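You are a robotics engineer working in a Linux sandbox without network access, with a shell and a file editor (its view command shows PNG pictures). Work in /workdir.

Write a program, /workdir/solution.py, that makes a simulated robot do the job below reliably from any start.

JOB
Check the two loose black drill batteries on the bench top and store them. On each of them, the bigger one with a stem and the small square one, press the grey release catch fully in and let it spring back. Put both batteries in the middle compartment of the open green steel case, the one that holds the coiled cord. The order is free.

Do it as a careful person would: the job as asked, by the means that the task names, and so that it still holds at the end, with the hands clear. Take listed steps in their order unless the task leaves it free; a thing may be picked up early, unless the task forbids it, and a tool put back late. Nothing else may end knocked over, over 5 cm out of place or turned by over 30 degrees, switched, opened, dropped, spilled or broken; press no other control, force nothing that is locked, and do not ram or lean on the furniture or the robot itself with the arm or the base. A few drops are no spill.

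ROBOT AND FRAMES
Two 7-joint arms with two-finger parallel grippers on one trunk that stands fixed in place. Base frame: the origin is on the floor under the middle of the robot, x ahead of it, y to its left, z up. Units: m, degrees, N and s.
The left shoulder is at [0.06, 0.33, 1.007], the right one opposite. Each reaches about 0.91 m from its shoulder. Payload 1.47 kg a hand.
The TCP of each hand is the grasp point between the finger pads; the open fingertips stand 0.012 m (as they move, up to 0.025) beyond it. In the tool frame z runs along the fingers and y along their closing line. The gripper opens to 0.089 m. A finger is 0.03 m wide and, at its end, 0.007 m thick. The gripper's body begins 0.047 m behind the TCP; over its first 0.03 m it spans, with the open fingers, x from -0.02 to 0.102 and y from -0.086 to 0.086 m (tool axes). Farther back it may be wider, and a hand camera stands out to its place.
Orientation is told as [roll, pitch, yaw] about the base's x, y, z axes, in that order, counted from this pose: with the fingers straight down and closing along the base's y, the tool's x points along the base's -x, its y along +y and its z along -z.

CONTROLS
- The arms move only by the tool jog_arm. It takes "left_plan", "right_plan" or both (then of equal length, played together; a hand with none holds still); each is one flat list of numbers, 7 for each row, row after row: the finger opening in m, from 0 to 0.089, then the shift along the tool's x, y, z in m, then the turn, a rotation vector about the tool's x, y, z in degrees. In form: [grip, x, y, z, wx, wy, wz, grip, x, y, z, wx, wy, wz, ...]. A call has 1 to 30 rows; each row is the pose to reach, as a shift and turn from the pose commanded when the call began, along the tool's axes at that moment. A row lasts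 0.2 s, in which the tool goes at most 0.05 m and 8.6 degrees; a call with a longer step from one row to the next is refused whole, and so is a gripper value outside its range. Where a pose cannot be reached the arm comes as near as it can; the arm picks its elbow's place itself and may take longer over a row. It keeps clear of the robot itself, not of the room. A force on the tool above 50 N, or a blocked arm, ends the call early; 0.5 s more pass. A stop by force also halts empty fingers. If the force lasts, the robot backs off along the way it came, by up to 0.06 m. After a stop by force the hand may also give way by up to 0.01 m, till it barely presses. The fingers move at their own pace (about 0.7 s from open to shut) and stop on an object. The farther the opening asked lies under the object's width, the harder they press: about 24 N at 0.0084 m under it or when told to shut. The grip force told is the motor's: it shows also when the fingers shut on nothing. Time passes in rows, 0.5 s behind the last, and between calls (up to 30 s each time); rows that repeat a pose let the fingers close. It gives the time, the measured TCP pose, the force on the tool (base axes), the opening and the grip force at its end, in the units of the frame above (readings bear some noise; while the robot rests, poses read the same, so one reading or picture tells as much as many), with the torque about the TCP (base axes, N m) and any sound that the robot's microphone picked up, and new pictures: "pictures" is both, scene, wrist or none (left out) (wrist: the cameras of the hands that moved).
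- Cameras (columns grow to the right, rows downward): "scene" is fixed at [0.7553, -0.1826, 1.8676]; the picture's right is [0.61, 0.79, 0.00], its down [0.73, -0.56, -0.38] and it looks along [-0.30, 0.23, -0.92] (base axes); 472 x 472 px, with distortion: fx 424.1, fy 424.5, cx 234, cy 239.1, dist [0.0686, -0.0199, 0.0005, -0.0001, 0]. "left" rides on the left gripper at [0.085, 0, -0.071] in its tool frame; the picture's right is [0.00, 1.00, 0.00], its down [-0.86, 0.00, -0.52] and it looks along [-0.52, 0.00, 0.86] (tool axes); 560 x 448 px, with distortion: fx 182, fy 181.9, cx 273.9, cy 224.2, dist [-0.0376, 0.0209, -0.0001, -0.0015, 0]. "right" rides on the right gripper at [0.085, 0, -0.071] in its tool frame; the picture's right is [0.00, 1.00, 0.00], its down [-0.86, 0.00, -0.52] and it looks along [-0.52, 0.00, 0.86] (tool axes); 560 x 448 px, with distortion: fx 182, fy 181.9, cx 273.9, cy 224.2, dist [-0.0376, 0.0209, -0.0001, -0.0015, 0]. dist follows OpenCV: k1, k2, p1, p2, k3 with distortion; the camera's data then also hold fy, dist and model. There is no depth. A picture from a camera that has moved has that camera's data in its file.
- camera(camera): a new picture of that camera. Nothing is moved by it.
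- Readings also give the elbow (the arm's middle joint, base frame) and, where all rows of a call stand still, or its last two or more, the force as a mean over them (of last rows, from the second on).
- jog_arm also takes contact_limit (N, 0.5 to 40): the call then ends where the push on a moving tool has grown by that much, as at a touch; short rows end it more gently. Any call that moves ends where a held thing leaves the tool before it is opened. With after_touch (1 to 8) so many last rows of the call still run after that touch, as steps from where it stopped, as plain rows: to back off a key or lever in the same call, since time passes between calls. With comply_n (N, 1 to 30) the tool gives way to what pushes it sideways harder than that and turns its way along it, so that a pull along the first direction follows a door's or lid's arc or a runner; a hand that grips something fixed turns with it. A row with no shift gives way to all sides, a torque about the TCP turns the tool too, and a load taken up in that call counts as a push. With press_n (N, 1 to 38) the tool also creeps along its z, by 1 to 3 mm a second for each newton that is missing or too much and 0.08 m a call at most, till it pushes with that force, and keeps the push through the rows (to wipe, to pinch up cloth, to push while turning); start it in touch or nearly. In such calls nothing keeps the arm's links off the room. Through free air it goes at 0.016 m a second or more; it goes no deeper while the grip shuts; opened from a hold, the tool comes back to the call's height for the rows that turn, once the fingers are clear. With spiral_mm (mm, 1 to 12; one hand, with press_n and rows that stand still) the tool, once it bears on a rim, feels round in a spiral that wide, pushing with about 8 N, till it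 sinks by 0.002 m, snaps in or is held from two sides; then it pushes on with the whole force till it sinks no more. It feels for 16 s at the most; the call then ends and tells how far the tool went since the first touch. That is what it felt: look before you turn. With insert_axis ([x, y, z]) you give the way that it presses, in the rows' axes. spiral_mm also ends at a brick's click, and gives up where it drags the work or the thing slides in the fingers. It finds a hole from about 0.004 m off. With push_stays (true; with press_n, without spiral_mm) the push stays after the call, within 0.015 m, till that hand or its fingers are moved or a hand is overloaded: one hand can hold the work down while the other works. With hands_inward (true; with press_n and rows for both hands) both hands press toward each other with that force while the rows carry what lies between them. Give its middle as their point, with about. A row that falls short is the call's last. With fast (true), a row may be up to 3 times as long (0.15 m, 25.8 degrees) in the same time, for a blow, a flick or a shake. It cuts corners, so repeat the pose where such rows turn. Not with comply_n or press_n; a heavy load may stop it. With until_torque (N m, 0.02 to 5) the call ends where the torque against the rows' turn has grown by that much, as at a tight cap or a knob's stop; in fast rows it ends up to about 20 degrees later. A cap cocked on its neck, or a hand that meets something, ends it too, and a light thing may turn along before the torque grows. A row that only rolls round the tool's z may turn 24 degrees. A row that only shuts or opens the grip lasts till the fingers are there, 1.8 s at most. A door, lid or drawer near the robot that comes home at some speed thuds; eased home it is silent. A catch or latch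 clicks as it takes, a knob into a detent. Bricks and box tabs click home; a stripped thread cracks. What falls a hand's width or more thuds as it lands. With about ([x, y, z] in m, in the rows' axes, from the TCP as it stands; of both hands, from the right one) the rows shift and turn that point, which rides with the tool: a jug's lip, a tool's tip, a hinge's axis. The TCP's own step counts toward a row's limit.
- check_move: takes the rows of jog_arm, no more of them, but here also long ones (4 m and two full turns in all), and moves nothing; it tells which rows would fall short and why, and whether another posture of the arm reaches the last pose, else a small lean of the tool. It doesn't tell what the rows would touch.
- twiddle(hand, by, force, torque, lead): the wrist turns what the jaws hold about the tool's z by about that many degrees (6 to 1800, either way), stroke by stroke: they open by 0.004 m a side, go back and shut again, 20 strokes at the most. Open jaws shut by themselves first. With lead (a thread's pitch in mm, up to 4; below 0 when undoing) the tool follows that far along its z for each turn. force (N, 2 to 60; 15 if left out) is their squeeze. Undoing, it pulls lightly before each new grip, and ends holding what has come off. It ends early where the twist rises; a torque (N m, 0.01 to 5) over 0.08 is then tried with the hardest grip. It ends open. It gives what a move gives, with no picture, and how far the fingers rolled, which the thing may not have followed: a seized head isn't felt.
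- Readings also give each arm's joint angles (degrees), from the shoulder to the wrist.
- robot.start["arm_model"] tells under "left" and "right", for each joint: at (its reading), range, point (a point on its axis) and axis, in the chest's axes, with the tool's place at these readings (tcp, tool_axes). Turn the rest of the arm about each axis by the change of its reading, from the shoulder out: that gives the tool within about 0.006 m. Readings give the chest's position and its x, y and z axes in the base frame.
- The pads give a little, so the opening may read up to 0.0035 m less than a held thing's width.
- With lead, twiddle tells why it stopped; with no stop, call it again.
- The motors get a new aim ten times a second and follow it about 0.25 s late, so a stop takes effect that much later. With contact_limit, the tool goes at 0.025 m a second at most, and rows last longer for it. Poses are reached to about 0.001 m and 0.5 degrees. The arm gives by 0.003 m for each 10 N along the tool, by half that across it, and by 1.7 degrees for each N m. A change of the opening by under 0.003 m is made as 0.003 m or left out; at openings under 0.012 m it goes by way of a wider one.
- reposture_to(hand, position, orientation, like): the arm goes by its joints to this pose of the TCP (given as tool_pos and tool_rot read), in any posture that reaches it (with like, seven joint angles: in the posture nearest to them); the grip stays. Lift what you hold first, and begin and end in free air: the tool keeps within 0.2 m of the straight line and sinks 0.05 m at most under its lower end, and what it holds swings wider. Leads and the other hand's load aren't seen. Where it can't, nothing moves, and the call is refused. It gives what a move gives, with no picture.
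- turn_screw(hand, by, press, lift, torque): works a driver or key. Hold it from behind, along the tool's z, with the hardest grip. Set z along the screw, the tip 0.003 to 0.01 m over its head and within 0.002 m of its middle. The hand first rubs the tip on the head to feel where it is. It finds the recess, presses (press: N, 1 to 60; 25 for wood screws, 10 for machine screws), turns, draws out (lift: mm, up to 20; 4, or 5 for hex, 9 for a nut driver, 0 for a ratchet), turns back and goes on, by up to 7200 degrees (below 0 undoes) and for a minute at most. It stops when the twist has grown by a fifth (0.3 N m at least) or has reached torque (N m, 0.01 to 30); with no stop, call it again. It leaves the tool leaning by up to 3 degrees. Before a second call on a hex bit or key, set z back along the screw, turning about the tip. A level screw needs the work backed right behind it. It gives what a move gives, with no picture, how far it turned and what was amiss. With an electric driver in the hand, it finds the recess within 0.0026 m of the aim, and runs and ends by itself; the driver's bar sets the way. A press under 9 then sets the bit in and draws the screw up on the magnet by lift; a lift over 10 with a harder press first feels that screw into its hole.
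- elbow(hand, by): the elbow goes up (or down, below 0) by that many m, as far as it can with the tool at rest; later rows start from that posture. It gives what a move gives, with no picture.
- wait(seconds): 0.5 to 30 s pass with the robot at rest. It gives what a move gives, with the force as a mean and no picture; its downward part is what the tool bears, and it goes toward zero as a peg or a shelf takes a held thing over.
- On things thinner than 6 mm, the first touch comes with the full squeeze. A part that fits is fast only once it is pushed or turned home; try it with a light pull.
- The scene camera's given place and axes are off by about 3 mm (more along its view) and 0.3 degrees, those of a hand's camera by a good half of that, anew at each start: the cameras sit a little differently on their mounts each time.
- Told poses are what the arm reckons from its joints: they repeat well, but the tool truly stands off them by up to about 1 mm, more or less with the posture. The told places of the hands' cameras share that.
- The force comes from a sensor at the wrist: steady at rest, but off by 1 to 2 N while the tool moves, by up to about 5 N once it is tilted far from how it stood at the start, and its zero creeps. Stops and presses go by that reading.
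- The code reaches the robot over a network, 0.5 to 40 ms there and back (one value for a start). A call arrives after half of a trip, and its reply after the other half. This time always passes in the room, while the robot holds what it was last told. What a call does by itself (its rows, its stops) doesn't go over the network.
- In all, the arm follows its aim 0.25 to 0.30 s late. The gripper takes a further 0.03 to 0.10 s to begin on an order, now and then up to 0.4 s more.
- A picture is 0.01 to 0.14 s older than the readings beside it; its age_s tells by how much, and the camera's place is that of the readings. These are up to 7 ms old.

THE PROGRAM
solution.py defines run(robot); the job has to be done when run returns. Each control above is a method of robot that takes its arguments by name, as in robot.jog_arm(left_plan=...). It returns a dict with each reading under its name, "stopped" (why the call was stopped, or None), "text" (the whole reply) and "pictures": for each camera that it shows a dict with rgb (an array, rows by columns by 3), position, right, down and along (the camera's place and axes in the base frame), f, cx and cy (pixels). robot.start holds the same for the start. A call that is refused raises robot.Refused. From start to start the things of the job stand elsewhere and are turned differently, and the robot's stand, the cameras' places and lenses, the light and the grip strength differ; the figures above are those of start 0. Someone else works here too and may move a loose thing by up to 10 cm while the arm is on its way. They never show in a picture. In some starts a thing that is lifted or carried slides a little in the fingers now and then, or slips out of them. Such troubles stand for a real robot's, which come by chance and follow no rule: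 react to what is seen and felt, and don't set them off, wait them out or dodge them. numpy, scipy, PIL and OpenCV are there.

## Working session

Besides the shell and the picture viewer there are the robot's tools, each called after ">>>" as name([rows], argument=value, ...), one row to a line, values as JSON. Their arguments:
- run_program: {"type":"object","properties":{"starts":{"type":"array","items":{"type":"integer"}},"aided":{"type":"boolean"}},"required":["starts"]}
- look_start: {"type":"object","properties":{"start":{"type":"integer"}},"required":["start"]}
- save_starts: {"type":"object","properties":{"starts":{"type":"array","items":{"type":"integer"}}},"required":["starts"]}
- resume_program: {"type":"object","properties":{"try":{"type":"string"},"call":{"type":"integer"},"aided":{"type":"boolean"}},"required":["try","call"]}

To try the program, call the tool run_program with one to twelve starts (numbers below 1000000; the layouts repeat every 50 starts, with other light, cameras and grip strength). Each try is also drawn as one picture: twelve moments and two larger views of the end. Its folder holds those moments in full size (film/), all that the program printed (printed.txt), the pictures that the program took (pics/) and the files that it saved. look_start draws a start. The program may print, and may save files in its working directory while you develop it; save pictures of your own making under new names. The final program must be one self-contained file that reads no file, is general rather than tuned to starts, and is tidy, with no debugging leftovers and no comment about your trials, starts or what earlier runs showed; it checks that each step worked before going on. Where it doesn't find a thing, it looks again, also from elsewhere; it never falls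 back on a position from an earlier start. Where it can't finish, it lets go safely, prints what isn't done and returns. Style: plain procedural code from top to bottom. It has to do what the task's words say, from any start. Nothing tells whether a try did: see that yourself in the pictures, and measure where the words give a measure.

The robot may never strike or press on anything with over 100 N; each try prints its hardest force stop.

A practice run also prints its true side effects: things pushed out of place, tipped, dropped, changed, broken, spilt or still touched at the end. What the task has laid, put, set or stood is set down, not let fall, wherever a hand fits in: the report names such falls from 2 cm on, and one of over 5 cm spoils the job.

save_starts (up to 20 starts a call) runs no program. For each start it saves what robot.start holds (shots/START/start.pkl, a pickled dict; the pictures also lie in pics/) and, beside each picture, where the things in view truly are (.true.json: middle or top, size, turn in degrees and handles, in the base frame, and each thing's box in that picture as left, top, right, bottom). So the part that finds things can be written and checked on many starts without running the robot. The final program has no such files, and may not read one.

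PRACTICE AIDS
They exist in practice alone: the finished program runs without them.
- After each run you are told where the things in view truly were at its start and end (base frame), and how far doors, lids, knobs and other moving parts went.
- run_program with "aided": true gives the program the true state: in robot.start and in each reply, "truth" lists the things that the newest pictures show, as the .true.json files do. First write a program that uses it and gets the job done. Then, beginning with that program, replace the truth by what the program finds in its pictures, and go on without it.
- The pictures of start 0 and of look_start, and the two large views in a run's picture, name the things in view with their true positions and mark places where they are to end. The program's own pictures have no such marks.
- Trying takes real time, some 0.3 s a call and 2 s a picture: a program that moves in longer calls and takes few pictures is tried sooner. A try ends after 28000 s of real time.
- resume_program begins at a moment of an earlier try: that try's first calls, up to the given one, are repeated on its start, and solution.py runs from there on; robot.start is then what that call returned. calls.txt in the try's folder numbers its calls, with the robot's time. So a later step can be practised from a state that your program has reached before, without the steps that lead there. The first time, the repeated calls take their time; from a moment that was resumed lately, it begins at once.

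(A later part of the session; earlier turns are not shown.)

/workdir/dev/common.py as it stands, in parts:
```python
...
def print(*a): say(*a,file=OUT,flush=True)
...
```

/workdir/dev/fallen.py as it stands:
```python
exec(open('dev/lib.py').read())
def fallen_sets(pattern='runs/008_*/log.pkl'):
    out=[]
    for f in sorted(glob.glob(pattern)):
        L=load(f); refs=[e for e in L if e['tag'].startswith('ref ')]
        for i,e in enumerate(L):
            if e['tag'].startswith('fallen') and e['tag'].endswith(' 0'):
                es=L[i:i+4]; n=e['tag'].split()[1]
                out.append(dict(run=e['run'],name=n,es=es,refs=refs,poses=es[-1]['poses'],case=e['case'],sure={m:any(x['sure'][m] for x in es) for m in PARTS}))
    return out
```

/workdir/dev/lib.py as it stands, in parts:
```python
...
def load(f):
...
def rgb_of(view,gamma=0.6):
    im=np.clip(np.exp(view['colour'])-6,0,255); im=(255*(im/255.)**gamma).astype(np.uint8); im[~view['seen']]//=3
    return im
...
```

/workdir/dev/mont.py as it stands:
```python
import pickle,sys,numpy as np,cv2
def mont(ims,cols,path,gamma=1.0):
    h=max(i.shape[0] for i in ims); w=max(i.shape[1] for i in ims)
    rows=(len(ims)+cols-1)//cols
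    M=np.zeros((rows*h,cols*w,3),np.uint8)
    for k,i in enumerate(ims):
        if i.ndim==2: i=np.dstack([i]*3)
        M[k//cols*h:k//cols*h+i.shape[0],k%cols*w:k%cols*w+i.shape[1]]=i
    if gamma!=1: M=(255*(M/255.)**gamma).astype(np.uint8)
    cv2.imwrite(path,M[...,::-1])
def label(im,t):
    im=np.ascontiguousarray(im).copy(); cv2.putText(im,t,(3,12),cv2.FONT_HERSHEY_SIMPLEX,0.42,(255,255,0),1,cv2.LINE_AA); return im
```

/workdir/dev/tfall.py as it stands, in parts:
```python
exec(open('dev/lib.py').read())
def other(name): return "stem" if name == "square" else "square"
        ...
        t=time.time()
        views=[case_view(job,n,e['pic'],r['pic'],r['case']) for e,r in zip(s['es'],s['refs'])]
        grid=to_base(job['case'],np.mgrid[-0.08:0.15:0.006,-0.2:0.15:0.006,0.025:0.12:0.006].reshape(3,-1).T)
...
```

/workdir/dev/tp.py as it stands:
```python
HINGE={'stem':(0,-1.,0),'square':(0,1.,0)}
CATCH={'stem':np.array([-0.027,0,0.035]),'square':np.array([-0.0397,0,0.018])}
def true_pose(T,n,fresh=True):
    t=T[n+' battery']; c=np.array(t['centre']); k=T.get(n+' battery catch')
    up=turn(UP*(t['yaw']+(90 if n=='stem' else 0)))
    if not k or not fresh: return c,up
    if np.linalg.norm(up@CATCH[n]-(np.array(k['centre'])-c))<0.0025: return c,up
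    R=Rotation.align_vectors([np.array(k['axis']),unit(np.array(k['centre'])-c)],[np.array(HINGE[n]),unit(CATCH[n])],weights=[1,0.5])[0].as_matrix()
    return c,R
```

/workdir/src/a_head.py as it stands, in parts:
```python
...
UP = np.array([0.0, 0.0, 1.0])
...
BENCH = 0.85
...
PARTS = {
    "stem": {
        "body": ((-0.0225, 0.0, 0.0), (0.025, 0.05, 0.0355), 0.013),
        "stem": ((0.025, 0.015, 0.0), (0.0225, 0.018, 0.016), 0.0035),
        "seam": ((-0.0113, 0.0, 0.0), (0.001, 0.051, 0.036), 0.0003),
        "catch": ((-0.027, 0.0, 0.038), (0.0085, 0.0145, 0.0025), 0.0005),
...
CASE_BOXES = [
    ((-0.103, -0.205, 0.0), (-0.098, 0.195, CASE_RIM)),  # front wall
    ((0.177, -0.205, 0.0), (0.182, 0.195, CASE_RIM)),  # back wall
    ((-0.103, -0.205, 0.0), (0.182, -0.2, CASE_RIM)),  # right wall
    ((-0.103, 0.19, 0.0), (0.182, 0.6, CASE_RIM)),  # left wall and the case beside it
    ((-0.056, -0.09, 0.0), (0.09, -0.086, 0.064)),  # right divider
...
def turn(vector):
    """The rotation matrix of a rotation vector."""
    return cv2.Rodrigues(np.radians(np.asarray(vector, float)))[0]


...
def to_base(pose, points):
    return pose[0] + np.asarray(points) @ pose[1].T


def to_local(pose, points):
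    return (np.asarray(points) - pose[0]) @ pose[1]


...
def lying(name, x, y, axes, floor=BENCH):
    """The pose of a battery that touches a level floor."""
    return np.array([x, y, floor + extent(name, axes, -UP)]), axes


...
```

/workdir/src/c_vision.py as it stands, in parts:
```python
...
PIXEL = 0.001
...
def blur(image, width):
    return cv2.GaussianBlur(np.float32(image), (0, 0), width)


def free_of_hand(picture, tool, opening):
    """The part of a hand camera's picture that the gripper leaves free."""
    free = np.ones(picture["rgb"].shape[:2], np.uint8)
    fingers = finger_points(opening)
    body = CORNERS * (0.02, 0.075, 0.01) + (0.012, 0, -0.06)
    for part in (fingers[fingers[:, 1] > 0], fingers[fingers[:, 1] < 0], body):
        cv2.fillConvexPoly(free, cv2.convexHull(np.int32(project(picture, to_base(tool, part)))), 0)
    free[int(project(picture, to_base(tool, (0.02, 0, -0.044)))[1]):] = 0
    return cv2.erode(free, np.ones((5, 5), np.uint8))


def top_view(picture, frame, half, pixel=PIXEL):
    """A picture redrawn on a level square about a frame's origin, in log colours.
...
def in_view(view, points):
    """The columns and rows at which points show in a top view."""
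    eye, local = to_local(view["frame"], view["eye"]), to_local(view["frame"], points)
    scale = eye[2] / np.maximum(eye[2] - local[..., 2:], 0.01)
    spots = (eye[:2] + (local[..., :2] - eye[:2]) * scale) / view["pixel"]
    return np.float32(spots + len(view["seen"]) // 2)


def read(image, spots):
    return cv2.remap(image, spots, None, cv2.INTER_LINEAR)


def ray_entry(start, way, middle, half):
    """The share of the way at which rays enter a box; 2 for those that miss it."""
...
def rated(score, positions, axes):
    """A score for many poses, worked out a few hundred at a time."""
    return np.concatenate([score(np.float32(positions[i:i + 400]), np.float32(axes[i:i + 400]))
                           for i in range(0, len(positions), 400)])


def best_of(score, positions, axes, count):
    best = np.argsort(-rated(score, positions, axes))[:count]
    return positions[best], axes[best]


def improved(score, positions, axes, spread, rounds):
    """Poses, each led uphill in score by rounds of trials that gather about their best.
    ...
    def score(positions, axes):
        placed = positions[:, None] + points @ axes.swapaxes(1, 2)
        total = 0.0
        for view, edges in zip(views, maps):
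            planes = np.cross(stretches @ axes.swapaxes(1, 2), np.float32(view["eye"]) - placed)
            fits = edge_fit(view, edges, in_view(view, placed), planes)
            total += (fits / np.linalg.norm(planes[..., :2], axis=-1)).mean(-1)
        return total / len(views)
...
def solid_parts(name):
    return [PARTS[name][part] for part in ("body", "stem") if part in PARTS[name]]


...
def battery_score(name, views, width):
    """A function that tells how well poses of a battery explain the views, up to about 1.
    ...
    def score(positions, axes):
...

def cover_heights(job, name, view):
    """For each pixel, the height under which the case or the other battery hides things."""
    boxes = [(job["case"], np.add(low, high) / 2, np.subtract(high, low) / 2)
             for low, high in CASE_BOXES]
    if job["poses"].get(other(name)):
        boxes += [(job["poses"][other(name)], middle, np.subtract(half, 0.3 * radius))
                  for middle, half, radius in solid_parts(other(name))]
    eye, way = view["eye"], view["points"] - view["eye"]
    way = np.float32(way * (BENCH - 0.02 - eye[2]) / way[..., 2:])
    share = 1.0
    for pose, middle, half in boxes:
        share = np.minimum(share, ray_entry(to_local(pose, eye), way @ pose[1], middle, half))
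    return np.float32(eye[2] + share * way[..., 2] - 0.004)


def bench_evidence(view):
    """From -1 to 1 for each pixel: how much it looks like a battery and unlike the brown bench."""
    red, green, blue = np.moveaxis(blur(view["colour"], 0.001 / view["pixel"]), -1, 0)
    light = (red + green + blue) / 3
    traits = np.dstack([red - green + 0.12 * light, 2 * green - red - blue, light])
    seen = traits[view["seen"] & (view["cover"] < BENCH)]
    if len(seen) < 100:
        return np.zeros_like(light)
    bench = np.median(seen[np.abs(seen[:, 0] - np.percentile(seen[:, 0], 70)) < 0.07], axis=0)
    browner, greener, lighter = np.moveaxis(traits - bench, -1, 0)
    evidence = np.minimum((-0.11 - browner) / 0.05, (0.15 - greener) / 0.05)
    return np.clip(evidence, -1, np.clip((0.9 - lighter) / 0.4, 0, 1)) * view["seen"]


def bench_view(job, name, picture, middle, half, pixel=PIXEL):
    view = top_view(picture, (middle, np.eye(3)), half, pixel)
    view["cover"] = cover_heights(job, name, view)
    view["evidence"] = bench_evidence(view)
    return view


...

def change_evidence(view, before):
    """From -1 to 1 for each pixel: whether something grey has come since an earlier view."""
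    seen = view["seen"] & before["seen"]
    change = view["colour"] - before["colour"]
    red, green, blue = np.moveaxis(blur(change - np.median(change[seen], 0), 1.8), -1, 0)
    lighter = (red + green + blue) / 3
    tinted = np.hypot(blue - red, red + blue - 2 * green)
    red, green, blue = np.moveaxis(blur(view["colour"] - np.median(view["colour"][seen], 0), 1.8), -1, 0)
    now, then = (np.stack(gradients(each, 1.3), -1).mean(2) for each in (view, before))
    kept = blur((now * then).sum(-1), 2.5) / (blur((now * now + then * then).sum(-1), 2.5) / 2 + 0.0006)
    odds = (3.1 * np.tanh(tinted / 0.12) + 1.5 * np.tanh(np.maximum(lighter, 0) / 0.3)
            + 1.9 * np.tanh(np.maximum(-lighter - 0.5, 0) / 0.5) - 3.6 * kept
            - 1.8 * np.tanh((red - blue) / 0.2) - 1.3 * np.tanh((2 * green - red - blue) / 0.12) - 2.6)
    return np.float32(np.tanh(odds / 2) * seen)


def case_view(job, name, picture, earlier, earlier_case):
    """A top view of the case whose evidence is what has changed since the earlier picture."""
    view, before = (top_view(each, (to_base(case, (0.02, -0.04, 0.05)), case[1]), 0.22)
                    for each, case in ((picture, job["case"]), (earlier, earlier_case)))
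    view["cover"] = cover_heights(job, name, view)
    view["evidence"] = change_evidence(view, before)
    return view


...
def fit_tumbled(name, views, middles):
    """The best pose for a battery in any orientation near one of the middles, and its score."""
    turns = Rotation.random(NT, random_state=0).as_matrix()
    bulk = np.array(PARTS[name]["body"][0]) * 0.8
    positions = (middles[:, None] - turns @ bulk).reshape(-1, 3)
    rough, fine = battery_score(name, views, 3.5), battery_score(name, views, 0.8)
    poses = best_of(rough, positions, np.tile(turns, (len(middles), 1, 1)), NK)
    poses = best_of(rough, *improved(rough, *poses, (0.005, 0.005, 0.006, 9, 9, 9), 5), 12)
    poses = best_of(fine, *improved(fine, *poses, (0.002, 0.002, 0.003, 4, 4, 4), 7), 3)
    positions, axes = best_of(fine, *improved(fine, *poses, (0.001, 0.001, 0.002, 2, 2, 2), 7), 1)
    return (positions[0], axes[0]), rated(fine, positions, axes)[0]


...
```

View /workdir/pics/a.png

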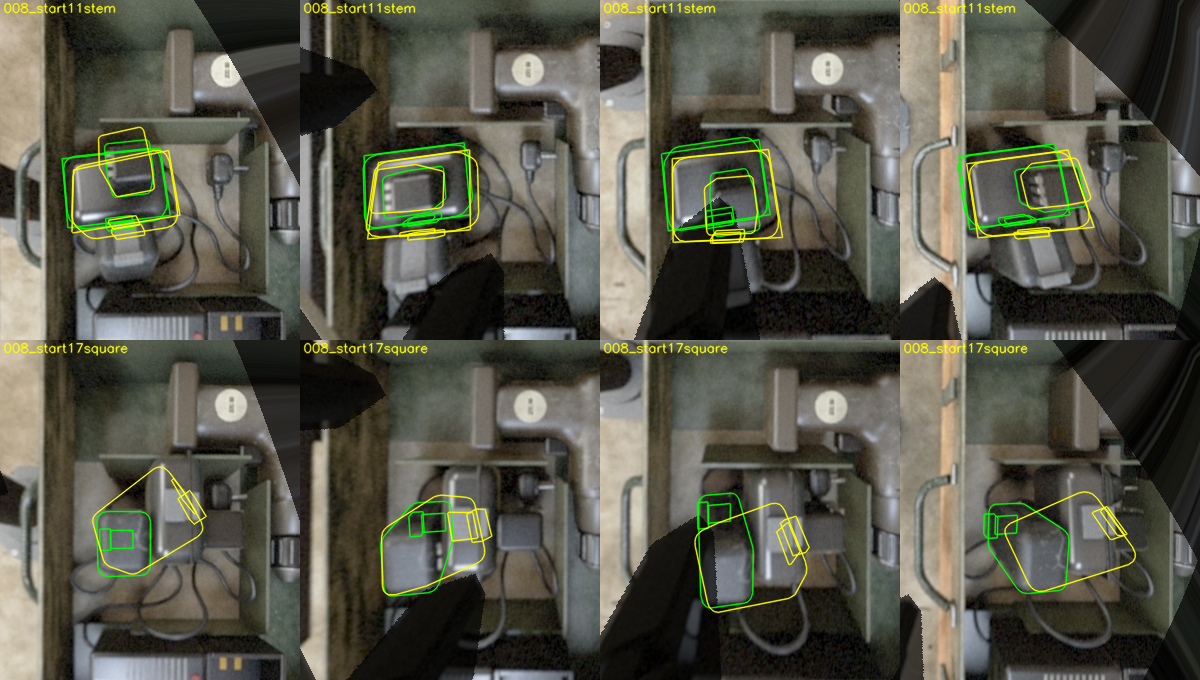

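```bash
cd /workdir && python - <<'E'
s=open('src/c_vision.py').read()
a=s.index('def cover_heights'); b=s.index('def bench_evidence')
s=s[:a]+'''def cover_heights(view, boxes):
    """For each pixel, the height under which boxes (pose, middle, half size) hide things."""
    eye, way = view["eye"], view["points"] - view["eye"]
    way = np.float32(way * (BENCH - 0.02 - eye[2]) / way[..., 2:])
    share = np.ones(way.shape[:2], np.float32)
    for pose, middle, half in boxes:
        share = np.minimum(share, ray_entry(to_local(pose, eye), way @ pose[1], middle, half))
    return np.float32(eye[2] + share * way[..., 2] - 0.004)


def case_cover(view, case):
    return cover_heights(view, [(case, np.add(low, high) / 2, np.subtract(high, low) / 2)
                                for low, high in CASE_BOXES])


def beside_other(job, name, view):
    """The view without the evidence that the battery which isn't named accounts for."""
    pose = job["poses"].get(other(name))
    if pose is None:
        return view
    cover = cover_heights(view, [(pose, middle, np.subtract(half, 0.15 * radius))
                                 for middle, half, radius in solid_parts(other(name))])
    evidence = np.where(cover > view["cover"], np.minimum(view["evidence"], 0), view["evidence"])
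    return {**view, "cover": np.maximum(cover, view["cover"]), "evidence": evidence}


'''+s[b:]
s=s.replace('''def bench_view(job, name, picture, middle, half, pixel=PIXEL):
    view = top_view(picture, (middle, np.eye(3)), half, pixel)
    view["cover"] = cover_heights(job, name, view)''','''def bench_view(job, picture, middle, half, pixel=PIXEL):
    view = top_view(picture, (middle, np.eye(3)), half, pixel)
    view["cover"] = case_cover(view, job["case"])''')
s=s.replace('def case_view(job, name, picture','def case_view(job, picture').replace('''    view["cover"] = cover_heights(job, name, view)
    view["evidence"] = change''','''    view["cover"] = case_cover(view, job["case"])
    view["evidence"] = change''')
s=s.replace("(0.005, 0.005, 0.006, 9, 9, 9), 5), 12)","(0.006, 0.006, 0.008, 10, 10, 10), 7), 14)")
open('src/c_vision.py','w').write(s)
s=open('dev/tfall.py').read()
s=s.replace("case_view(job,n,e['pic'],r['pic'],r['case'])","beside_other(job,n,case_view(job,e['pic'],r['pic'],r['case']))")
open('dev/tfall.py','w').write(s)
E
python dev/tfall.py
```

```text
008_start10 stem [ 1. -0.  2.] 1 0 0.96 true 0.95 [ 1. -0.  2.] 1 mid 15 8s
008_start11 stem [ 1. -0. -4.] 3 0 1.02 true 1.02 [ 1. -0. -4.] 3 mid 9 7s
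008_start11 stem [10.  8. 10.] 18 0 0.63 true 0.68 [ 1. -1. -4.] 3 mid 18 8s
008_start11 square [ 2.  0. -3.] 1 0 0.72 true 0.71 [ 2.  0. -3.] 1 mid 11 4s
008_start12 stem [-1.  3.  2.] 3 0 0.66 true 0.64 [-1.  3.  2.] 3 mid 21 8s
008_start12 stem [0. 3. 2.] 4 0 0.68 true 0.67 [-0.  3.  2.] 3 mid 23 7s
008_start12 square [-0.  3.  1.] 3 0 0.93 true 0.91 [-1.  2.  1.] 2 mid 8 4s
008_start14 stem [ 2. -2. -2.] 2 0 0.78 true 0.78 [ 2. -1. -1.] 2 mid 8 7s
008_start16 stem [0. 3. 1.] 2 0 0.86 true 0.85 [-0.  2.  1.] 2 mid 11 7s
008_start17 stem [-0. -1. -1.] 1 0 0.94 true 0.94 [-0. -1. -1.] 1 mid 8 7s
008_start17 stem [-1. -1.  0.] 3 0 0.76 true 0.76 [-0. -1.  0.] 1 mid 15 7s
008_start17 square [ 3. -1.  0.] 11 2 0.65 true 0.65 [ 2. -1. -1.] 3 mid 5 4s
008_start19 stem [ 8. -0.  9.] 9 0 0.65 true 0.68 [-2.  1.  1.] 2 mid 6 7s
008_start19 stem [5. 0. 2.] 10 0 0.65 true 0.66 [-2.  0.  2.] 2 mid 13 7s
008_start19 square [-1. -0. -2.] 4 3 0.85 true 0.81 [-2. -2.  0.] 1 mid 8 4s
008_start20 stem [-0.  0. -1.] 1 0 0.84 true 0.84 [-0.  0. -1.] 1 mid 9 7s
008_start20 stem [ 0. -0. -1.] 1 0 0.83 true 0.83 [ 0. -0. -1.] 1 mid 16 7s
008_start20 square [ 0. -1. -0.] 2 0 0.94 true 0.94 [ 1. -1. -0.] 2 mid 10 4s
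008_start7 square [ 4. -2.  1.] 10 0 0.84 true 0.78 [ 4. -1.  2.] 5 mid 5 4s
008_start9 stem [ 2.  2. -1.] 4 0 0.59 true 0.59 [ 2.  2. -1.] 4 mid 15 7s
```

```bash
cd /workdir && cat > dev/tsurv.py <<'E'
exec(open('dev/lib.py').read())
def other(name): return "stem" if name == "square" else "square"
ims=[]
for f in sorted(glob.glob('runs/008_*/log.pkl'))[::2]:
    L=load(f); es=[e for e in L if e['tag']=='survey']+[e for e in L if e['tag']=='ref']
    job=dict(case=es[0]['case'],poses={})
    views=[bench_view(job,e['pic'],np.array([0.62,-0.1,0.88]),0.6,0.002) for e in es]
    for v in views: ims.append(np.hstack([rgb_of(v)[::2,::2][:,60:270],np.uint8(127+127*v['evidence'])[...,None].repeat(3,2)[::2,::2][:,60:270]]))
mont(ims[:15],3,'pics/a.png')
E
python dev/tsurv.py
```

```text
(no output)
```

View /workdir/pics/a.png

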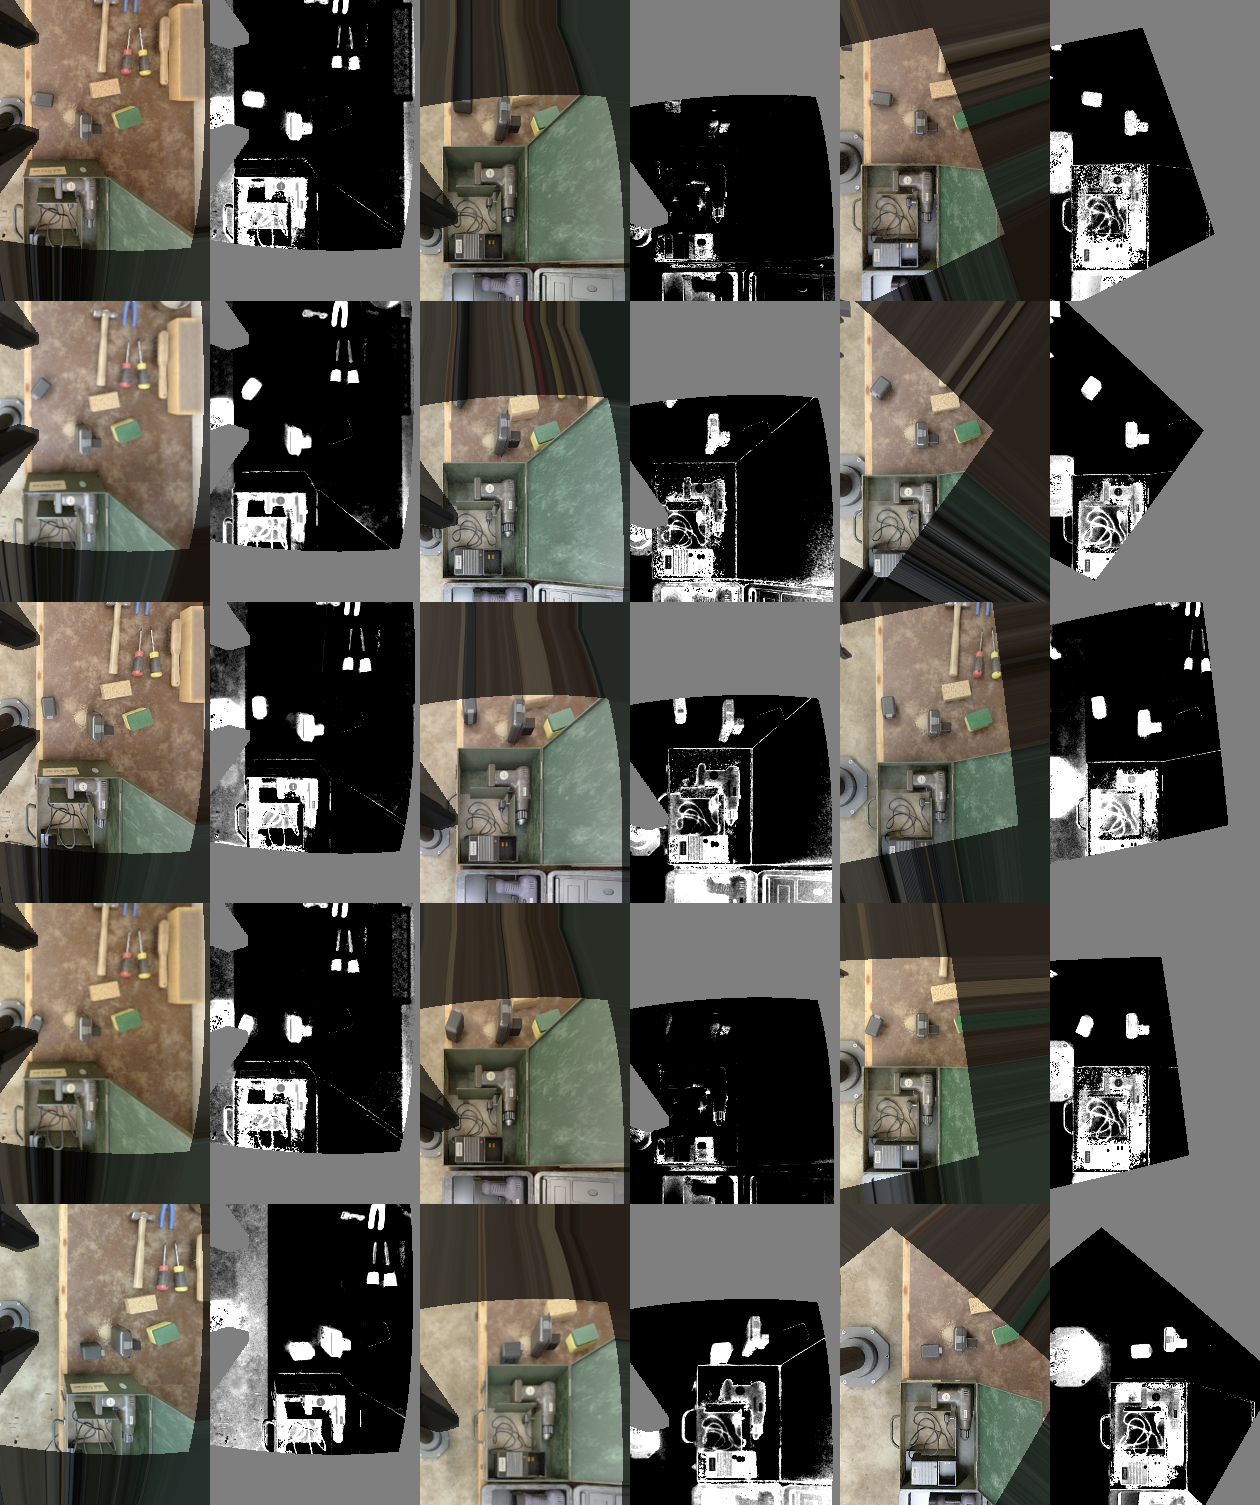

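```bash
cd /workdir && cut -c1-170 runs/007_start5/log.txt | head -50; python - <<'E'
exec(open('dev/lib.py').read())
for f in sorted(glob.glob('runs/00[78]_*/log.pkl')):
    L=pickle.load(open(f,'rb')); prev={}; out=[]
    for e in L:
        for k,t in e['truth'].items():
            if 'catch' in k: continue
            c=np.array(t.get('centre') or t.get('top'))
            if k in prev and np.linalg.norm(c-prev[k][0])>0.012 and (('battery' not in k) or e['tag'].startswith(('pre','look'))): out.append((k[:14],e['tag'],(c-prev[k][0]).round(3)[:2].tolist(),round(t.get('yaw',0)-prev[k][1])))
            prev[k]=(c,t.get('yaw',0))
    print(f[5:-8],out)
E
```

```text
down 22.8 [0.4489, -0.2434, 0.8917] [0.0, -0.1, -112.8] F [0.4, 0.4, -0.2] T [-0.06, 0.06, 0.0] w 0.0888 0.1  []
g0.000 24.6 [0.4494, -0.2427, 0.8929] [0.0, 0.0, -113.2] F [-0.4, 1.3, 4.2] T [-0.21, -0.02, 0.05] w 0.0815 28.0  []
7.0
half 25.5 [0.4489, -0.2435, 0.89] [0.0, -0.1, -113.1] F [0.6, 0.6, -2.7] T [-0.08, 0.03, 0.0] w 0.0851 3.0  []
0
above 36.4 [0.6293, -0.16, 0.9549] [0.1, -0.1, -89.9] F [-0.1, 0.2, -0.1] T [-0.04, -0.02, 0.0] w 0.0 19.4  []
plan z [ 0.629      -0.16        0.94986873]
touch 38.6 [0.629, -0.1602, 0.9498] [0.0, -0.1, -89.9] F [0.2, 0.2, 0.5] T [-0.05, 0.05, 0.0] w 0.0 21.8 stopped in row 8 (right hand): the force on the tool changed by a
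press 39.7 [0.6291, -0.1602, 0.9497] [0.2, 0.0, -89.9] F [-1.4, -0.3, 4.2] T [-0.07, 0.09, -0.01] w 0.0 21.3  []
press 40.9 [0.6293, -0.16, 0.9485] [0.2, 0.0, -89.9] F [-3.1, -0.6, 7.2] T [-0.12, 0.12, -0.01] w 0.0 22.1  []
press 42.0 [0.6289, -0.1601, 0.9471] [0.3, 0.0, -89.9] F [-4.1, -1.1, 9.2] T [-0.12, 0.12, -0.01] w 0.0 19.4  []
press 43.2 [0.629, -0.16, 0.9466] [0.4, 0.0, -89.9] F [-5.3, -1.5, 12.7] T [-0.12, 0.11, -0.03] w 0.0 19.3  []
press 44.4 [0.6294, -0.1598, 0.9466] [0.5, 0.0, -89.9] F [-6.8, -2.1, 16.9] T [-0.14, 0.15, -0.02] w 0.0 22.2  []
press 45.5 [0.6298, -0.1597, 0.9466] [0.8, 0.0, -89.9] F [-6.1, -2.2, 20.1] T [-0.14, 0.12, -0.02] w 0.0 22.9  []
7.0
up 46.7 [0.6291, -0.1597, 0.9538] [0.1, -0.1, -89.9] F [-0.1, 0.2, -0.3] T [-0.03, -0.01, -0.01] w 0.0 19.0  []
touch 48.5 [0.6294, -0.1596, 0.9497] [0.0, -0.1, -89.9] F [0.4, 0.0, 0.3] T [-0.01, 0.07, 0.0] w 0.0 21.9 stopped in row 6 (right hand): the force on the tool changed by 
down 59.9 [0.6365, -0.1778, 0.9069] [0.2, -10.0, -90.4] F [0.3, 0.3, 0.4] T [-0.04, 0.04, -0.01] w 0.0795 0.0  []
grip 61.8 [0.6365, -0.1775, 0.908] [0.3, -9.9, -90.4] F [0.3, -0.1, 2.8] T [-0.03, 0.08, 0.02] w 0.0502 27.7  []
lifted 62.9 [0.6363, -0.177, 0.9218] [-0.4, -10.2, -89.7] F [0.4, 0.6, -5.5] T [-0.2, 0.1, -0.02] w 0.0502 27.8  []
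over 68.2 [0.4973, 0.1701, 1.0133] [0.1, -10.5, -0.1] F [0.4, -0.2, -5.2] T [0.0, -0.05, 0.0] w 0.0502 27.8  []
set 72.8 [0.4957, 0.1703, 0.9215] [0.1, -9.9, 0.1] F [-0.2, 0.1, -2.1] T [0.01, 0.01, 0.01] w 0.0502 27.7 stopped in row 13 (right hand): the force on the tool changed by
  above plan [-0.0004  0.0003  0.0034]
seat 74.0 [0.4958, 0.1702, 0.9205] [0.2, -9.8, 0.1] F [0.1, -1.0, 2.3] T [-0.01, 0.14, 0.04] w 0.0502 28.3  []
released 76.4 [0.4955, 0.1703, 0.9214] [0.1, -9.9, 0.1] F [0.8, -0.7, -0.2] T [-0.01, 0.13, 0.0] w 0.0581 0.7  []
down 99.3 [0.449, -0.2418, 0.8896] [-0.5, 10.1, 157.0] F [-0.1, -0.2, 0.0] T [0.01, -0.02, 0.03] w 0.0861 0.0  []
grip 100.7 [0.4488, -0.2419, 0.8898] [-0.5, 10.1, 157.0] F [-0.9, 0.2, -0.1] T [0.0, -0.15, 0.03] w 0.0561 28.2  []
lifted 101.7 [0.4483, -0.2427, 0.9063] [0.2, 9.9, 157.1] F [0.2, 0.3, -4.0] T [-0.04, 0.02, 0.0] w 0.0561 27.3  []
over 109.0 [0.5445, 0.2369, 0.9959] [0.1, 10.1, -90.2] F [-0.5, -0.3, -3.7] T [-0.01, -0.04, -0.01] w 0.0561 27.4  []
set 113.3 [0.5458, 0.2371, 0.9046] [-0.1, 9.9, -90.1] F [-0.6, 0.7, -0.2] T [-0.07, -0.02, -0.03] w 0.0561 28.1 stopped in row 12 (left hand): the force on the tool chang
  above plan [ 0.0008 -0.0002  0.0044]
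seat 114.4 [0.5456, 0.2374, 0.9042] [-0.1, 9.8, -90.1] F [-1.1, 1.2, 3.5] T [-0.11, 0.02, -0.03] w 0.0561 28.1  []
released 116.5 [0.5454, 0.2373, 0.9048] [-0.1, 9.7, -90.1] F [-0.1, 0.0, 0.1] T [-0.02, -0.02, -0.01] w 0.0637 0.0  []
007_start1 [('steel drill ca', 'case', [0.0, -0.3], 0), ('steel drill ca', 'held over stem', [0.0, 0.3], 0), ('steel drill ca', 'set stem', [0.0, -0.3], 0), ('steel drill ca', 'released stem', [0.0, 0.3], 0)]
007_start13 [('stem battery', 'pre press', [0.023, 0.043], -1), ('stem battery', 'pre press', [0.016, 0.032], 0)]
007_start14 [('steel drill ca', 'look square', [0.0, 0.3], 0), ('steel drill ca', 'look stem', [0.0, -0.3], 0), ('steel case mid', 'fail', [0.002, 0.015], -2), ('steel drill ca', 'fail', [0.007, 0.319], 0), ('steel case han', 'fail', [0.004, 0.02], 0), ('box charger co', 'fail', [0.002, 0.014], 0), ('box charger', 'fail', [0.005, 0.014], -2), ('steel drill ca', 'fail', [0.001, 0.014], -2), ('box charger pl', 'fail', [0.0, 0.012], -2), ('old cordless d', 'fail', [0.002, 0.012], 0), ('old cordless d', 'fail', [0.002, 0.012], -1), ('steel drill ca', 'fail2', [-0.01, -0.3], 0)]
007_start2 [('steel drill ca', 'look square', [0.0, 0.3], 0), ('steel drill ca', 'fail', [0.0, -0.3], 0)]
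007_start5 [('steel drill ca', 'held over stem', [0.0, 0.3], 0), ('steel drill ca', 'look square', [0.0, -0.3], 0)]
007_start8 [('steel drill ca', 'case', [0.0, -0.3], 0), ('steel drill ca', 'look square', [0.0, 0.3], 0), ('steel drill ca', 'look stem', [0.0, -0.3], 0), ('steel drill ca', 'held over stem', [0.0, 0.3], 0), ('steel drill ca', 'look square', [0.0, -0.3], 0), ('steel drill ca', 'fail2', [0.0, 0.3], 0)]
008_start10 [('steel drill ca', 'ref 0', [0.0, -0.3], 0), ('steel drill ca', 'ref 2', [0.0, 0.3], 0), ('steel drill ca', 'look stem', [0.0, -0.3], 0), ('steel drill ca', 'away stem', [0.0, 0.3], 0), ('steel drill ca', 'back stem', [0.0, -0.3], 0), ('stem battery', 'look square', [0.0, -0.001], 0), ('square battery', 'look stem', [0.001, -0.001], 0), ('steel drill ca', 'over stem', [0.0, 0.3], 0), ('steel drill ca', 'fallen stem 2', [0.0, -0.3], 0), ('steel drill ca', 'fallen stem 3', [0.0, 0.3], 0), ('steel drill ca', 'look square', [0.0, -0.3], 0), ('steel drill ca', 'bench square 1', [0.0, 0.3], 0), ('steel drill ca', 'bench square 2', [0.0, -0.3], 0)]
008_start11 [('steel drill ca', 'ref 2', [0.0, 0.3], 0), ('steel drill ca', 'ref', [0.0, -0.3], 0), ('steel drill ca', 'look stem', [0.0, 0.3], 0), ('steel drill ca', 'pre grasp stem', [0.0, -0.3], 0), ('steel drill ca', 'bench stem 1', [0.0, 0.3], 0), ('steel drill ca', 'bench stem 2', [0.0, -0.3], 0), ('steel drill ca', 'look square', [0.0, 0.3], 0), ('steel drill ca', 'look stem', [0.0, -0.3], 0), ('steel drill ca', 'dropped stem', [0.0, 0.3], 0), ('steel drill ca', 'fallen stem 2', [0.0, -0.3], 0), ('steel drill ca', 'fallen stem 3', [0.0, 0.3], 0), ('steel drill ca', 'fallen stem', [0.0, -0.3], 0), ('steel drill ca', 'look square', [0.0, 0.3], 0), ('steel drill ca', 'over square', [0.0, -0.3], 0), ('steel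 drill ca', 'fallen square 3', [0.0, 0.3], 0), ('steel drill ca', 'fallen square', [0.0, -0.3], 0)]
008_start12 [('steel drill ca', 'survey', [0.0, 0.3], 0), ('steel drill ca', 'ref 0', [0.0, -0.3], 0), ('steel drill ca', 'ref 2', [0.0, 0.3], 0), ('steel drill ca', 'ref', [0.0, -0.3], 0), ('steel drill ca', 'away stem', [0.0, 0.3], 0), ('steel drill ca', 'back stem', [0.0, -0.3], 0), ('stem battery', 'look square', [-0.001, 0.0], 0), ('steel drill ca', 'up square', [0.0, 0.3], 0), ('steel drill ca', 'away square', [0.0, -0.3], 0), ('square battery', 'look stem', [0.0, -0.002], 0), ('steel drill ca', 'fallen stem 2', [0.0, 0.3], 0), ('steel drill ca', 'fallen stem', [0.0, -0.3], 0), ('steel drill ca', 'over square', [0.0, 0.3], 0), ('steel drill ca', 'fallen square 0', [0.0, -0.3], 0), ('steel drill ca', 'fallen square 1', [0.0, 0.3], 0), ('steel drill ca', 'fallen square', [0.0, -0.3], 0)]
008_start14 [('steel drill ca', 'survey', [0.0, 0.3], 0), ('steel drill ca', 'ref 0', [0.0, -0.3], 0), ('steel drill ca', 'ref 2', [0.0, 0.3], 0), ('steel drill ca', 'ref', [0.0, -0.3], 0), ('steel drill ca', 'bench stem 1', [0.0, 0.3], 0), ('steel drill ca', 'bench stem 2', [0.0, -0.3], 0), ('steel drill ca', 'look square', [0.0, 0.3], 0), ('square battery', 'look stem', [0.0, 0.0], 0), ('steel drill ca', 'look stem', [0.0, -0.3], 0), ('steel drill ca', 'over stem', [0.0, 0.3], 0), ('steel drill ca', 'fallen stem 0', [0.0, -0.3], 0), ('steel drill ca', 'fallen stem 2', [0.0, 0.3], 0), ('steel drill ca', 'fallen stem', [0.0, -0.3], 0), ('steel drill ca', 'look square', [0.0, 0.3], 0)]
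008_start16 [('steel drill ca', 'ref 0', [0.0, -0.3], 0), ('steel drill ca', 'ref 2', [0.0, 0.3], 0), ('steel drill ca', 'look stem', [0.0, -0.3], 0), ('steel drill ca', 'slipped stem', [0.0, 0.3], 0), ('steel drill ca', 'bench stem 0', [0.0, -0.3], 0), ('steel drill ca', 'bench stem 1', [0.0, 0.3], 0), ('steel drill ca', 'bench stem 2', [0.0, -0.3], 0), ('steel drill ca', 'pre grasp square', [0.0, 0.3], 0), ('steel drill ca', 'up square', [0.0, -0.3], 0), ('steel drill ca', 'back square', [0.0, 0.3], 0), ('square battery', 'look stem', [0.0, -0.001], 0), ('steel drill ca', 'look stem', [0.0, -0.3], 0), ('steel drill ca', 'over stem', [0.0, 0.3], 0), ('steel drill ca', 'fallen stem 0', [0.0, -0.3], 0), ('steel drill ca', 'fallen stem 2', [0.0, 0.3], 0), ('steel drill ca', 'look square', [0.0, -0.3], 0), ('steel drill ca', 'pre grasp square', [0.0, 0.3], 0), ('steel drill ca', 'up square', [0.0, -0.3], 0), ('steel drill ca', 'over square', [0.0, 0.3], 0), ('steel drill ca', 'bench square 2', [0.0, -0.3], 0)]
008_start17 [('steel drill ca', 'ref 0', [0.0, -0.3], 0), ('steel drill ca', 'ref 2', [0.0, 0.3], 0), ('steel drill ca', 'look stem', [0.0, -0.3], 0), ('stem battery', 'pre grasp stem', [0.007, 0.06], 0), ('stem battery', 'pre grasp stem', [0.002, 0.02], 0), ('steel drill ca', 'pre grasp stem', [0.0, 0.3], 0), ('steel drill ca', 'up stem', [0.0, -0.3], 0), ('steel drill ca', 'back stem', [0.0, 0.3], 0), ('stem battery', 'look square', [0.0, 0.001], 1), ('steel drill ca', 'up stem', [0.0, -0.3], 0), ('steel drill ca', 'over stem', [0.0, 0.3], 0), ('steel drill ca', 'fallen stem 0', [0.0, -0.3], 0), ('steel drill ca', 'fallen stem 2', [0.0, 0.3], 0), ('steel case mid', 'over square', [0.0, 0.017], -1), ('steel drill ca', 'over square', [0.001, 0.018], 0), ('steel case han',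 'over square', [0.003, 0.018], 0), ('box charger', 'over square', [0.0, 0.016], 0), ('box charger co', 'over square', [-0.001, 0.015], 0), ('steel drill ca', 'over square', [-0.001, 0.016], -1), ('steel drill ca', 'over square', [0.0, 0.014], 0), ('box charger pl', 'over square', [-0.001, 0.017], -3), ('old cordless d', 'over square', [0.001, 0.015], 0), ('old cordless d', 'over square', [0.001, 0.015], 0), ('old cordless d', 'over square', [0.001, 0.015], 0), ('old cordless d', 'dropped square', [0.001, 0.015], 0), ('steel drill ca', 'fallen square 0', [-0.003, -0.3], 0), ('steel drill ca', 'fallen square 2', [0.003, 0.3], 0), ('steel drill ca', 'fallen square', [-0.003, -0.3], 0)]
008_start18 [('steel drill ca', 'ref 0', [0.0, -0.3], 0), ('steel drill ca', 'ref 2', [0.0, 0.3], 0), ('steel drill ca', 'look stem', [0.0, -0.3], 0), ('steel drill ca', 'bench stem 1', [0.0, 0.3], 0), ('steel drill ca', 'bench stem 2', [0.0, -0.3], 0), ('steel drill ca', 'look square', [0.0, 0.3], 0), ('steel drill ca', 'away square', [0.0, -0.3], 0), ('steel drill ca', 'back square', [0.0, 0.3], 0), ('square battery', 'look stem', [-0.001, 0.0], 0), ('steel drill ca', 'look stem', [0.0, -0.3], 0), ('stem battery', 'pre grasp stem', [-0.051, -0.017], -1), ('stem battery', 'pre grasp stem', [-0.042, -0.013], 1), ('steel drill ca', 'over stem', [0.0, 0.3], 0), ('steel drill ca', 'bench stem 2', [0.0, -0.3], 0), ('steel drill ca', 'look square', [0.0, 0.3], 0)]
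008_start19 [('steel drill ca', 'ref 0', [0.0, -0.3], 0), ('steel drill ca', 'ref 2', [0.0, 0.3], 0), ('steel drill ca', 'look stem', [0.0, -0.3], 0), ('steel drill ca', 'away stem', [0.0, 0.3], 0), ('steel drill ca', 'back stem', [0.0, -0.3], 0), ('stem battery', 'look square', [0.001, 0.001], 1), ('steel drill ca', 'look square', [0.0, 0.3], 0), ('steel drill ca', 'away square', [0.0, -0.3], 0), ('steel drill ca', 'back square', [0.0, 0.3], 0), ('stem battery', 'look stem', [-0.042, 0.089], 0), ('square battery', 'look stem', [0.002, 0.0], 0), ('steel drill ca', 'look stem', [0.0, -0.3], 0), ('steel drill ca', 'pre grasp stem', [0.0, 0.3], 0), ('steel drill ca', 'fallen stem 0', [0.0, -0.3], 0), ('steel drill ca', 'fallen stem 2', [0.0, 0.3], 0), ('steel drill ca', 'fallen square 0', [0.0, -0.3], 0), ('steel drill ca', 'fallen square 2', [0.0, 0.3], 0)]
008_start20 [('steel drill ca', 'ref 2', [0.0, 0.3], 0), ('steel drill ca', 'ref', [0.0, -0.3], 0), ('steel drill ca', 'look stem', [0.0, 0.3], 0), ('steel drill ca', 'pre grasp stem', [0.0, -0.3], 0), ('stem battery', 'look square', [0.0, 0.001], 0), ('steel drill ca', 'look square', [0.0, 0.3], 0), ('square battery', 'look stem', [0.0, -0.001], -1), ('steel drill ca', 'pre grasp stem', [0.0, -0.3], 0), ('steel drill ca', 'over stem', [0.0, 0.3], 0), ('steel drill ca', 'fallen stem 0', [0.0, -0.3], 0), ('steel drill ca', 'fallen stem 3', [0.0, 0.3], 0), ('steel drill ca', 'fallen stem', [0.0, -0.3], 0), ('steel drill ca', 'look square', [0.0, 0.3], 0), ('steel drill ca', 'fallen square 2', [0.0, -0.3], 0), ('steel drill ca', 'fallen square 3', [0.0, 0.3], 0), ('steel drill ca', 'fallen square', [0.0, -0.3], 0)]
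008_start6 [('steel drill ca', 'ref 3', [0.0, 0.3], 0), ('steel drill ca', 'ref', [0.0, -0.3], 0), ('steel drill ca', 'look stem', [0.0, 0.3], 0), ('steel drill ca', 'up stem', [0.0, -0.3], 0), ('steel drill ca', 'back stem', [0.0, 0.3], 0), ('stem battery', 'look square', [0.0, 0.0], 0), ('steel drill ca', 'look square', [0.0, -0.3], 0), ('steel drill ca', 'look stem', [0.0, 0.3], 0), ('steel drill ca', 'pre grasp stem', [0.0, -0.3], 0), ('steel drill ca', 'gripped stem', [0.0, 0.3], 0), ('steel drill ca', 'up stem', [0.0, -0.3], 0), ('steel drill ca', 'over stem', [0.0, 0.3], 0), ('steel drill ca', 'look square', [0.0, -0.3], 0), ('steel drill ca', 'over square', [0.0, 0.3], 0)]
008_start7 [('steel drill ca', 'ref 0', [0.0, -0.3], 0), ('steel drill ca', 'ref 3', [0.0, 0.3], 0), ('steel drill ca', 'look stem', [0.0, -0.3], 0), ('stem battery', 'pre grasp stem', [-0.029, 0.053], 1), ('stem battery', 'pre grasp stem', [-0.018, 0.032], 0), ('steel drill ca', 'pre grasp stem', [0.0, 0.3], 0), ('steel drill ca', 'away stem', [0.0, -0.3], 0), ('steel drill ca', 'back stem', [0.0, 0.3], 0), ('stem battery', 'look square', [-0.001, 0.0], 0), ('steel drill ca', 'look square', [0.0, -0.3], 0), ('steel drill ca', 'gripped square', [0.0, 0.3], 0), ('steel drill ca', 'up square', [0.0, -0.3], 0), ('square battery', 'look stem', [-0.001, -0.001], 0), ('steel drill ca', 'look stem', [0.0, 0.3], 0), ('steel drill ca', 'dropped stem', [0.0, -0.3], 0), ('steel drill ca', 'bench stem 0', [0.0, 0.3], 0), ('steel drill ca', 'look square', [0.0, -0.3], 0), ('steel drill ca', 'gripped square', [0.0, 0.3], 0), ('steel drill ca', 'up square', [0.0, -0.3], 0), ('steel drill ca', 'over square', [0.0, 0.3], 0), ('steel drill ca', 'fallen square 2', [0.0, -0.3], 0), ('steel drill ca', 'fallen square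 3', [0.0, 0.3], 0)]
008_start9 [('steel drill ca', 'ref 0', [0.0, -0.3], 0), ('steel drill ca', 'ref 2', [0.0, 0.3], 0), ('steel drill ca', 'look stem', [0.0, -0.3], 0), ('steel drill ca', 'away stem', [0.0, 0.3], 0), ('steel drill ca', 'back stem', [0.0, -0.3], 0), ('stem battery', 'look square', [-0.001, 0.0], 0), ('steel drill ca', 'pre grasp square', [0.0, 0.3], 0), ('square battery', 'pre grasp square', [-0.012, 0.073], 1), ('steel drill ca', 'pre grasp square', [0.0, -0.3], 0), ('steel drill ca', 'away square', [0.0, 0.3], 0), ('steel drill ca', 'back square', [0.0, -0.3], 0), ('square battery', 'look stem', [-0.001, 0.0], 0), ('steel drill ca', 'over stem', [0.0, 0.3], 0), ('steel drill ca', 'fallen stem 2', [0.0, -0.3], 0), ('steel drill ca', 'fallen stem 3', [0.0, 0.3], 0), ('steel drill ca', 'look square', [0.0, -0.3], 0), ('steel drill ca', 'over square', [0.0, 0.3], 0)]
```

```bash
cd /workdir && python - <<'E'
s=open('src/c_vision.py').read()
a=s.index('def bench_evidence'); b=s.index('def change_evidence')
s=s[:a]+'''def on_open_bench(case, points):
    """Whether points lie over the bench to the right of the case, which stands at its front edge."""
    local = to_local(case, points)
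    return (local[..., 0] > -0.115) & (local[..., 1] < -0.205)


def bench_evidence(view, bare):
    """From -1 to 1 for each pixel: how much it looks like a battery and unlike the brown bench."""
    red, green, blue = np.moveaxis(blur(view["colour"], 0.001 / view["pixel"]), -1, 0)
    light = (red + green + blue) / 3
    traits = np.dstack([red - green + 0.12 * light, 2 * green - red - blue, light])
    seen = traits[view["seen"] & bare]
    if len(seen) < 100:
        return np.zeros_like(light)
    bench = np.median(seen[np.abs(seen[:, 0] - np.percentile(seen[:, 0], 70)) < 0.07], axis=0)
    browner, greener, lighter = np.moveaxis(traits - bench, -1, 0)
    evidence = np.minimum((-0.11 - browner) / 0.05, (0.15 - greener) / 0.05)
    return np.clip(evidence, -1, np.clip((0.9 - lighter) / 0.4, 0, 1)) * view["seen"]


def bench_view(job, name, picture, middle, half, pixel=PIXEL):
    """A top view of the bench with the evidence for a battery."""
    view = top_view(picture, (np.r_[middle[:2], BENCH + 0.035], np.eye(3)), half, pixel)
    view["cover"] = case_cover(view, job["case"])
    clear = view["cover"] < BENCH
    evidence = bench_evidence(view, clear & on_open_bench(job["case"], view["points"]))
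    view["evidence"] = np.where(clear, evidence, np.minimum(evidence, 0))
    return beside_other(job, name, view)


'''+s[b:]
a=s.index('def case_view'); 
s=s[:a]+'''def case_view(job, name, picture, earlier):
    """A top view of the case whose evidence is what has changed since the earlier picture."""
    view, before = (top_view(each, (to_base(each["case"], (0.02, -0.04, 0.05)), each["case"][1]), 0.22)
                    for each in (picture, earlier))
    view["cover"] = case_cover(view, job["case"])
    view["evidence"] = change_evidence(view, before)
    return beside_other(job, name, view)


def likely_middles(views, points, count, apart):
    """Those points, so far apart, that most look like a battery's middle from all views."""
    rows = np.float32(np.resize(points, (len(points) // 1000 + 1, 1000, 3)))
    total, shown = 0.0, 0.5
    for view in views:
        spots = in_view(view, rows)
        visible = rows[..., 2] + 0.02 > read(view["cover"], spots)
        total += visible * read(blur(view["evidence"], 0.012 / view["pixel"]), spots)
        shown += visible * read(np.float32(view["seen"]), spots)
    likeness, chosen = (total / shown).ravel()[:len(points)], []
    for _ in range(count):
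        chosen.append(points[np.argmax(likeness)])
        likeness[np.linalg.norm(points - chosen[-1], axis=1) < apart] = -np.inf
    return np.array(chosen)


def grid(low, high, spacing):
    """The points of a lattice between two corners."""
    steps = [np.arange(first, last + spacing / 2, spacing) for first, last in zip(low, high)]
    return np.stack(np.meshgrid(*steps), -1).reshape(-1, 3)


def centred(name, middles, turns):
    """Every pose that puts a battery's bulk at one of the middles in one of the orientations."""
    positions = middles[:, None] - turns @ BULK[name]
    return positions.reshape(-1, 3), np.tile(turns, (len(middles), 1, 1))


def fit_level(name, views, pose, reach, yaws):
    """The best pose that a battery reaches from this one by sliding and turning, and its score."""
    middle = to_base(pose, BULK[name])
    points = middle + grid((-reach, -reach, 0), (reach, reach, 0), 0.004)
    turns = np.array([turn(UP * yaw) @ pose[1] for yaw in yaws])
    rough, fine = battery_score(name, views, 2.5), battery_score(name, views, 0.6)
    poses = best_of(rough, *centred(name, likely_middles(views, points, 40, 0.007), turns), 10)
    poses = improved(rough, *poses, (0.004, 0.004, 0, 0, 0, 6), 4)
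    positions, axes = best_of(fine, *improved(fine, *poses, (0.0015, 0.0015, 0, 0, 0, 2), 7), 1)
    return (positions[0], axes[0]), rated(fine, positions, axes)[0]


def fit_tumbled(name, views, points):
    """The best pose, turned any way, for a battery near one of the points, and its score."""
    turns = Rotation.random(1000, random_state=0).as_matrix()
    rough, fine = battery_score(name, views, 3.5), battery_score(name, views, 0.8)
    poses = best_of(rough, *centred(name, likely_middles(views, points, 14, 0.018), turns), 40)
    poses = best_of(rough, *improved(rough, *poses, (0.005, 0.005, 0.006, 9, 9, 9), 5), 16)
    poses = best_of(fine, *improved(fine, *poses, (0.003, 0.003, 0.004, 5, 5, 5), 7), 4)
    positions, axes = best_of(fine, *improved(fine, *poses, (0.002, 0.002, 0.003, 3, 3, 3), 9), 1)
    return (positions[0], axes[0]), rated(fine, positions, axes)[0]


def other(name):
    return "stem" if name == "square" else "square"


BULK = {"stem": np.array([-0.017, 0.002, 0.0]), "square": np.zeros(3)}
AREA_WEIGHT, EDGE_WEIGHT, CREASE, CATCH_WEIGHT = 0.5, 0.5, 0.4, 0.05
'''
s=s.replace('''    for part in (fingers[fingers[:, 1] > 0], fingers[fingers[:, 1] < 0], body):''','''    for part in (fingers[::2], fingers[1::2], body):''')
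open('src/c_vision.py','w').write(s)
E
cat > dev/tsurv.py <<'E'
exec(open('dev/lib.py').read())
for f in sorted(glob.glob('runs/008_*/log.pkl')):
    L=load(f); es=[e for e in L if e['tag']=='survey' and e['hand']=='right']+[e for e in L if e['tag']=='ref']
    job=dict(case=es[0]['case'],poses={}); out=[]; t=time.time()
    for n in PARTS:
        views=[bench_view(job,n,e['pic'],np.array([0.62,-0.25]),0.5,0.002) for e in es]
        P=grid((0.3,-0.7,0.88),(0.92,0.2,0.88),0.006); P=P[on_open_bench(job['case'],P)]
        R=[fit_level(n,views,lying(n,m[0],m[1],np.eye(3)),0.03,range(0,360,20)) for m in likely_middles(views,P,4,0.07)]
        R.sort(key=lambda r:-r[1])
        out+=[n]+[f"{s:.2f}({np.linalg.norm(q[0]-es[0]['poses'][n][0])*1000:.0f})" for q,s in R]
        job['poses'][n]=R[0][0]
    print(f[9:-8],*out,f'{time.time()-t:.1f}s')
E
python dev/tsurv.py
```

```text
start10 stem 0.68(4) 0.23(193) 0.00(323) -0.00(321) square 0.98(3) 0.24(400) 0.24(399) 0.20(553) 3.4s
start11 stem 0.80(3) 0.23(132) 0.04(316) 0.00(304) square 1.11(4) 0.44(160) 0.26(437) 0.26(437) 3.3s
start12 stem 0.70(1) 0.24(238) 0.13(495) 0.03(305) square 1.01(2) 0.27(380) 0.27(380) 0.23(459) 3.2s
start14 stem 0.81(4) 0.28(184) 0.08(496) 0.05(309) square 1.07(3) 0.31(477) 0.31(477) 0.18(665) 3.3s
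start16 stem 0.80(2) 0.42(236) -0.07(301) -0.08(315) square 1.22(1) 0.37(425) 0.36(425) 0.27(569) 3.3s
start17 stem 0.63(2) 0.26(292) -0.04(330) -0.07(325) square 0.99(4) 0.28(340) 0.27(330) 0.16(403) 3.2s
start18 stem 0.70(2) 0.27(233) -0.00(320) -0.01(322) square 1.01(3) 0.23(472) 0.23(473) 0.21(649) 3.3s
start19 stem 0.79(1) 0.33(205) 0.03(312) 0.01(262) square 1.08(1) 0.28(458) 0.28(458) 0.16(645) 3.3s
start20 stem 0.96(2) 0.25(139) 0.15(486) 0.04(316) square 1.14(2) 0.31(439) 0.20(636) -0.06(590) 3.3s
start6 stem 0.86(5) 0.19(154) 0.17(671) 0.02(313) square 1.24(3) 0.45(527) 0.34(279) 0.14(437) 3.2s
start7 stem 0.68(1) 0.28(199) -0.00(322) -0.01(322) square 0.95(2) 0.22(398) 0.22(397) 0.17(579) 3.3s
start9 stem 0.55(5) 0.25(205) -0.01(317) -0.03(250) square 0.90(14) 0.23(269) 0.23(269) 0.18(415) 3.4s
```

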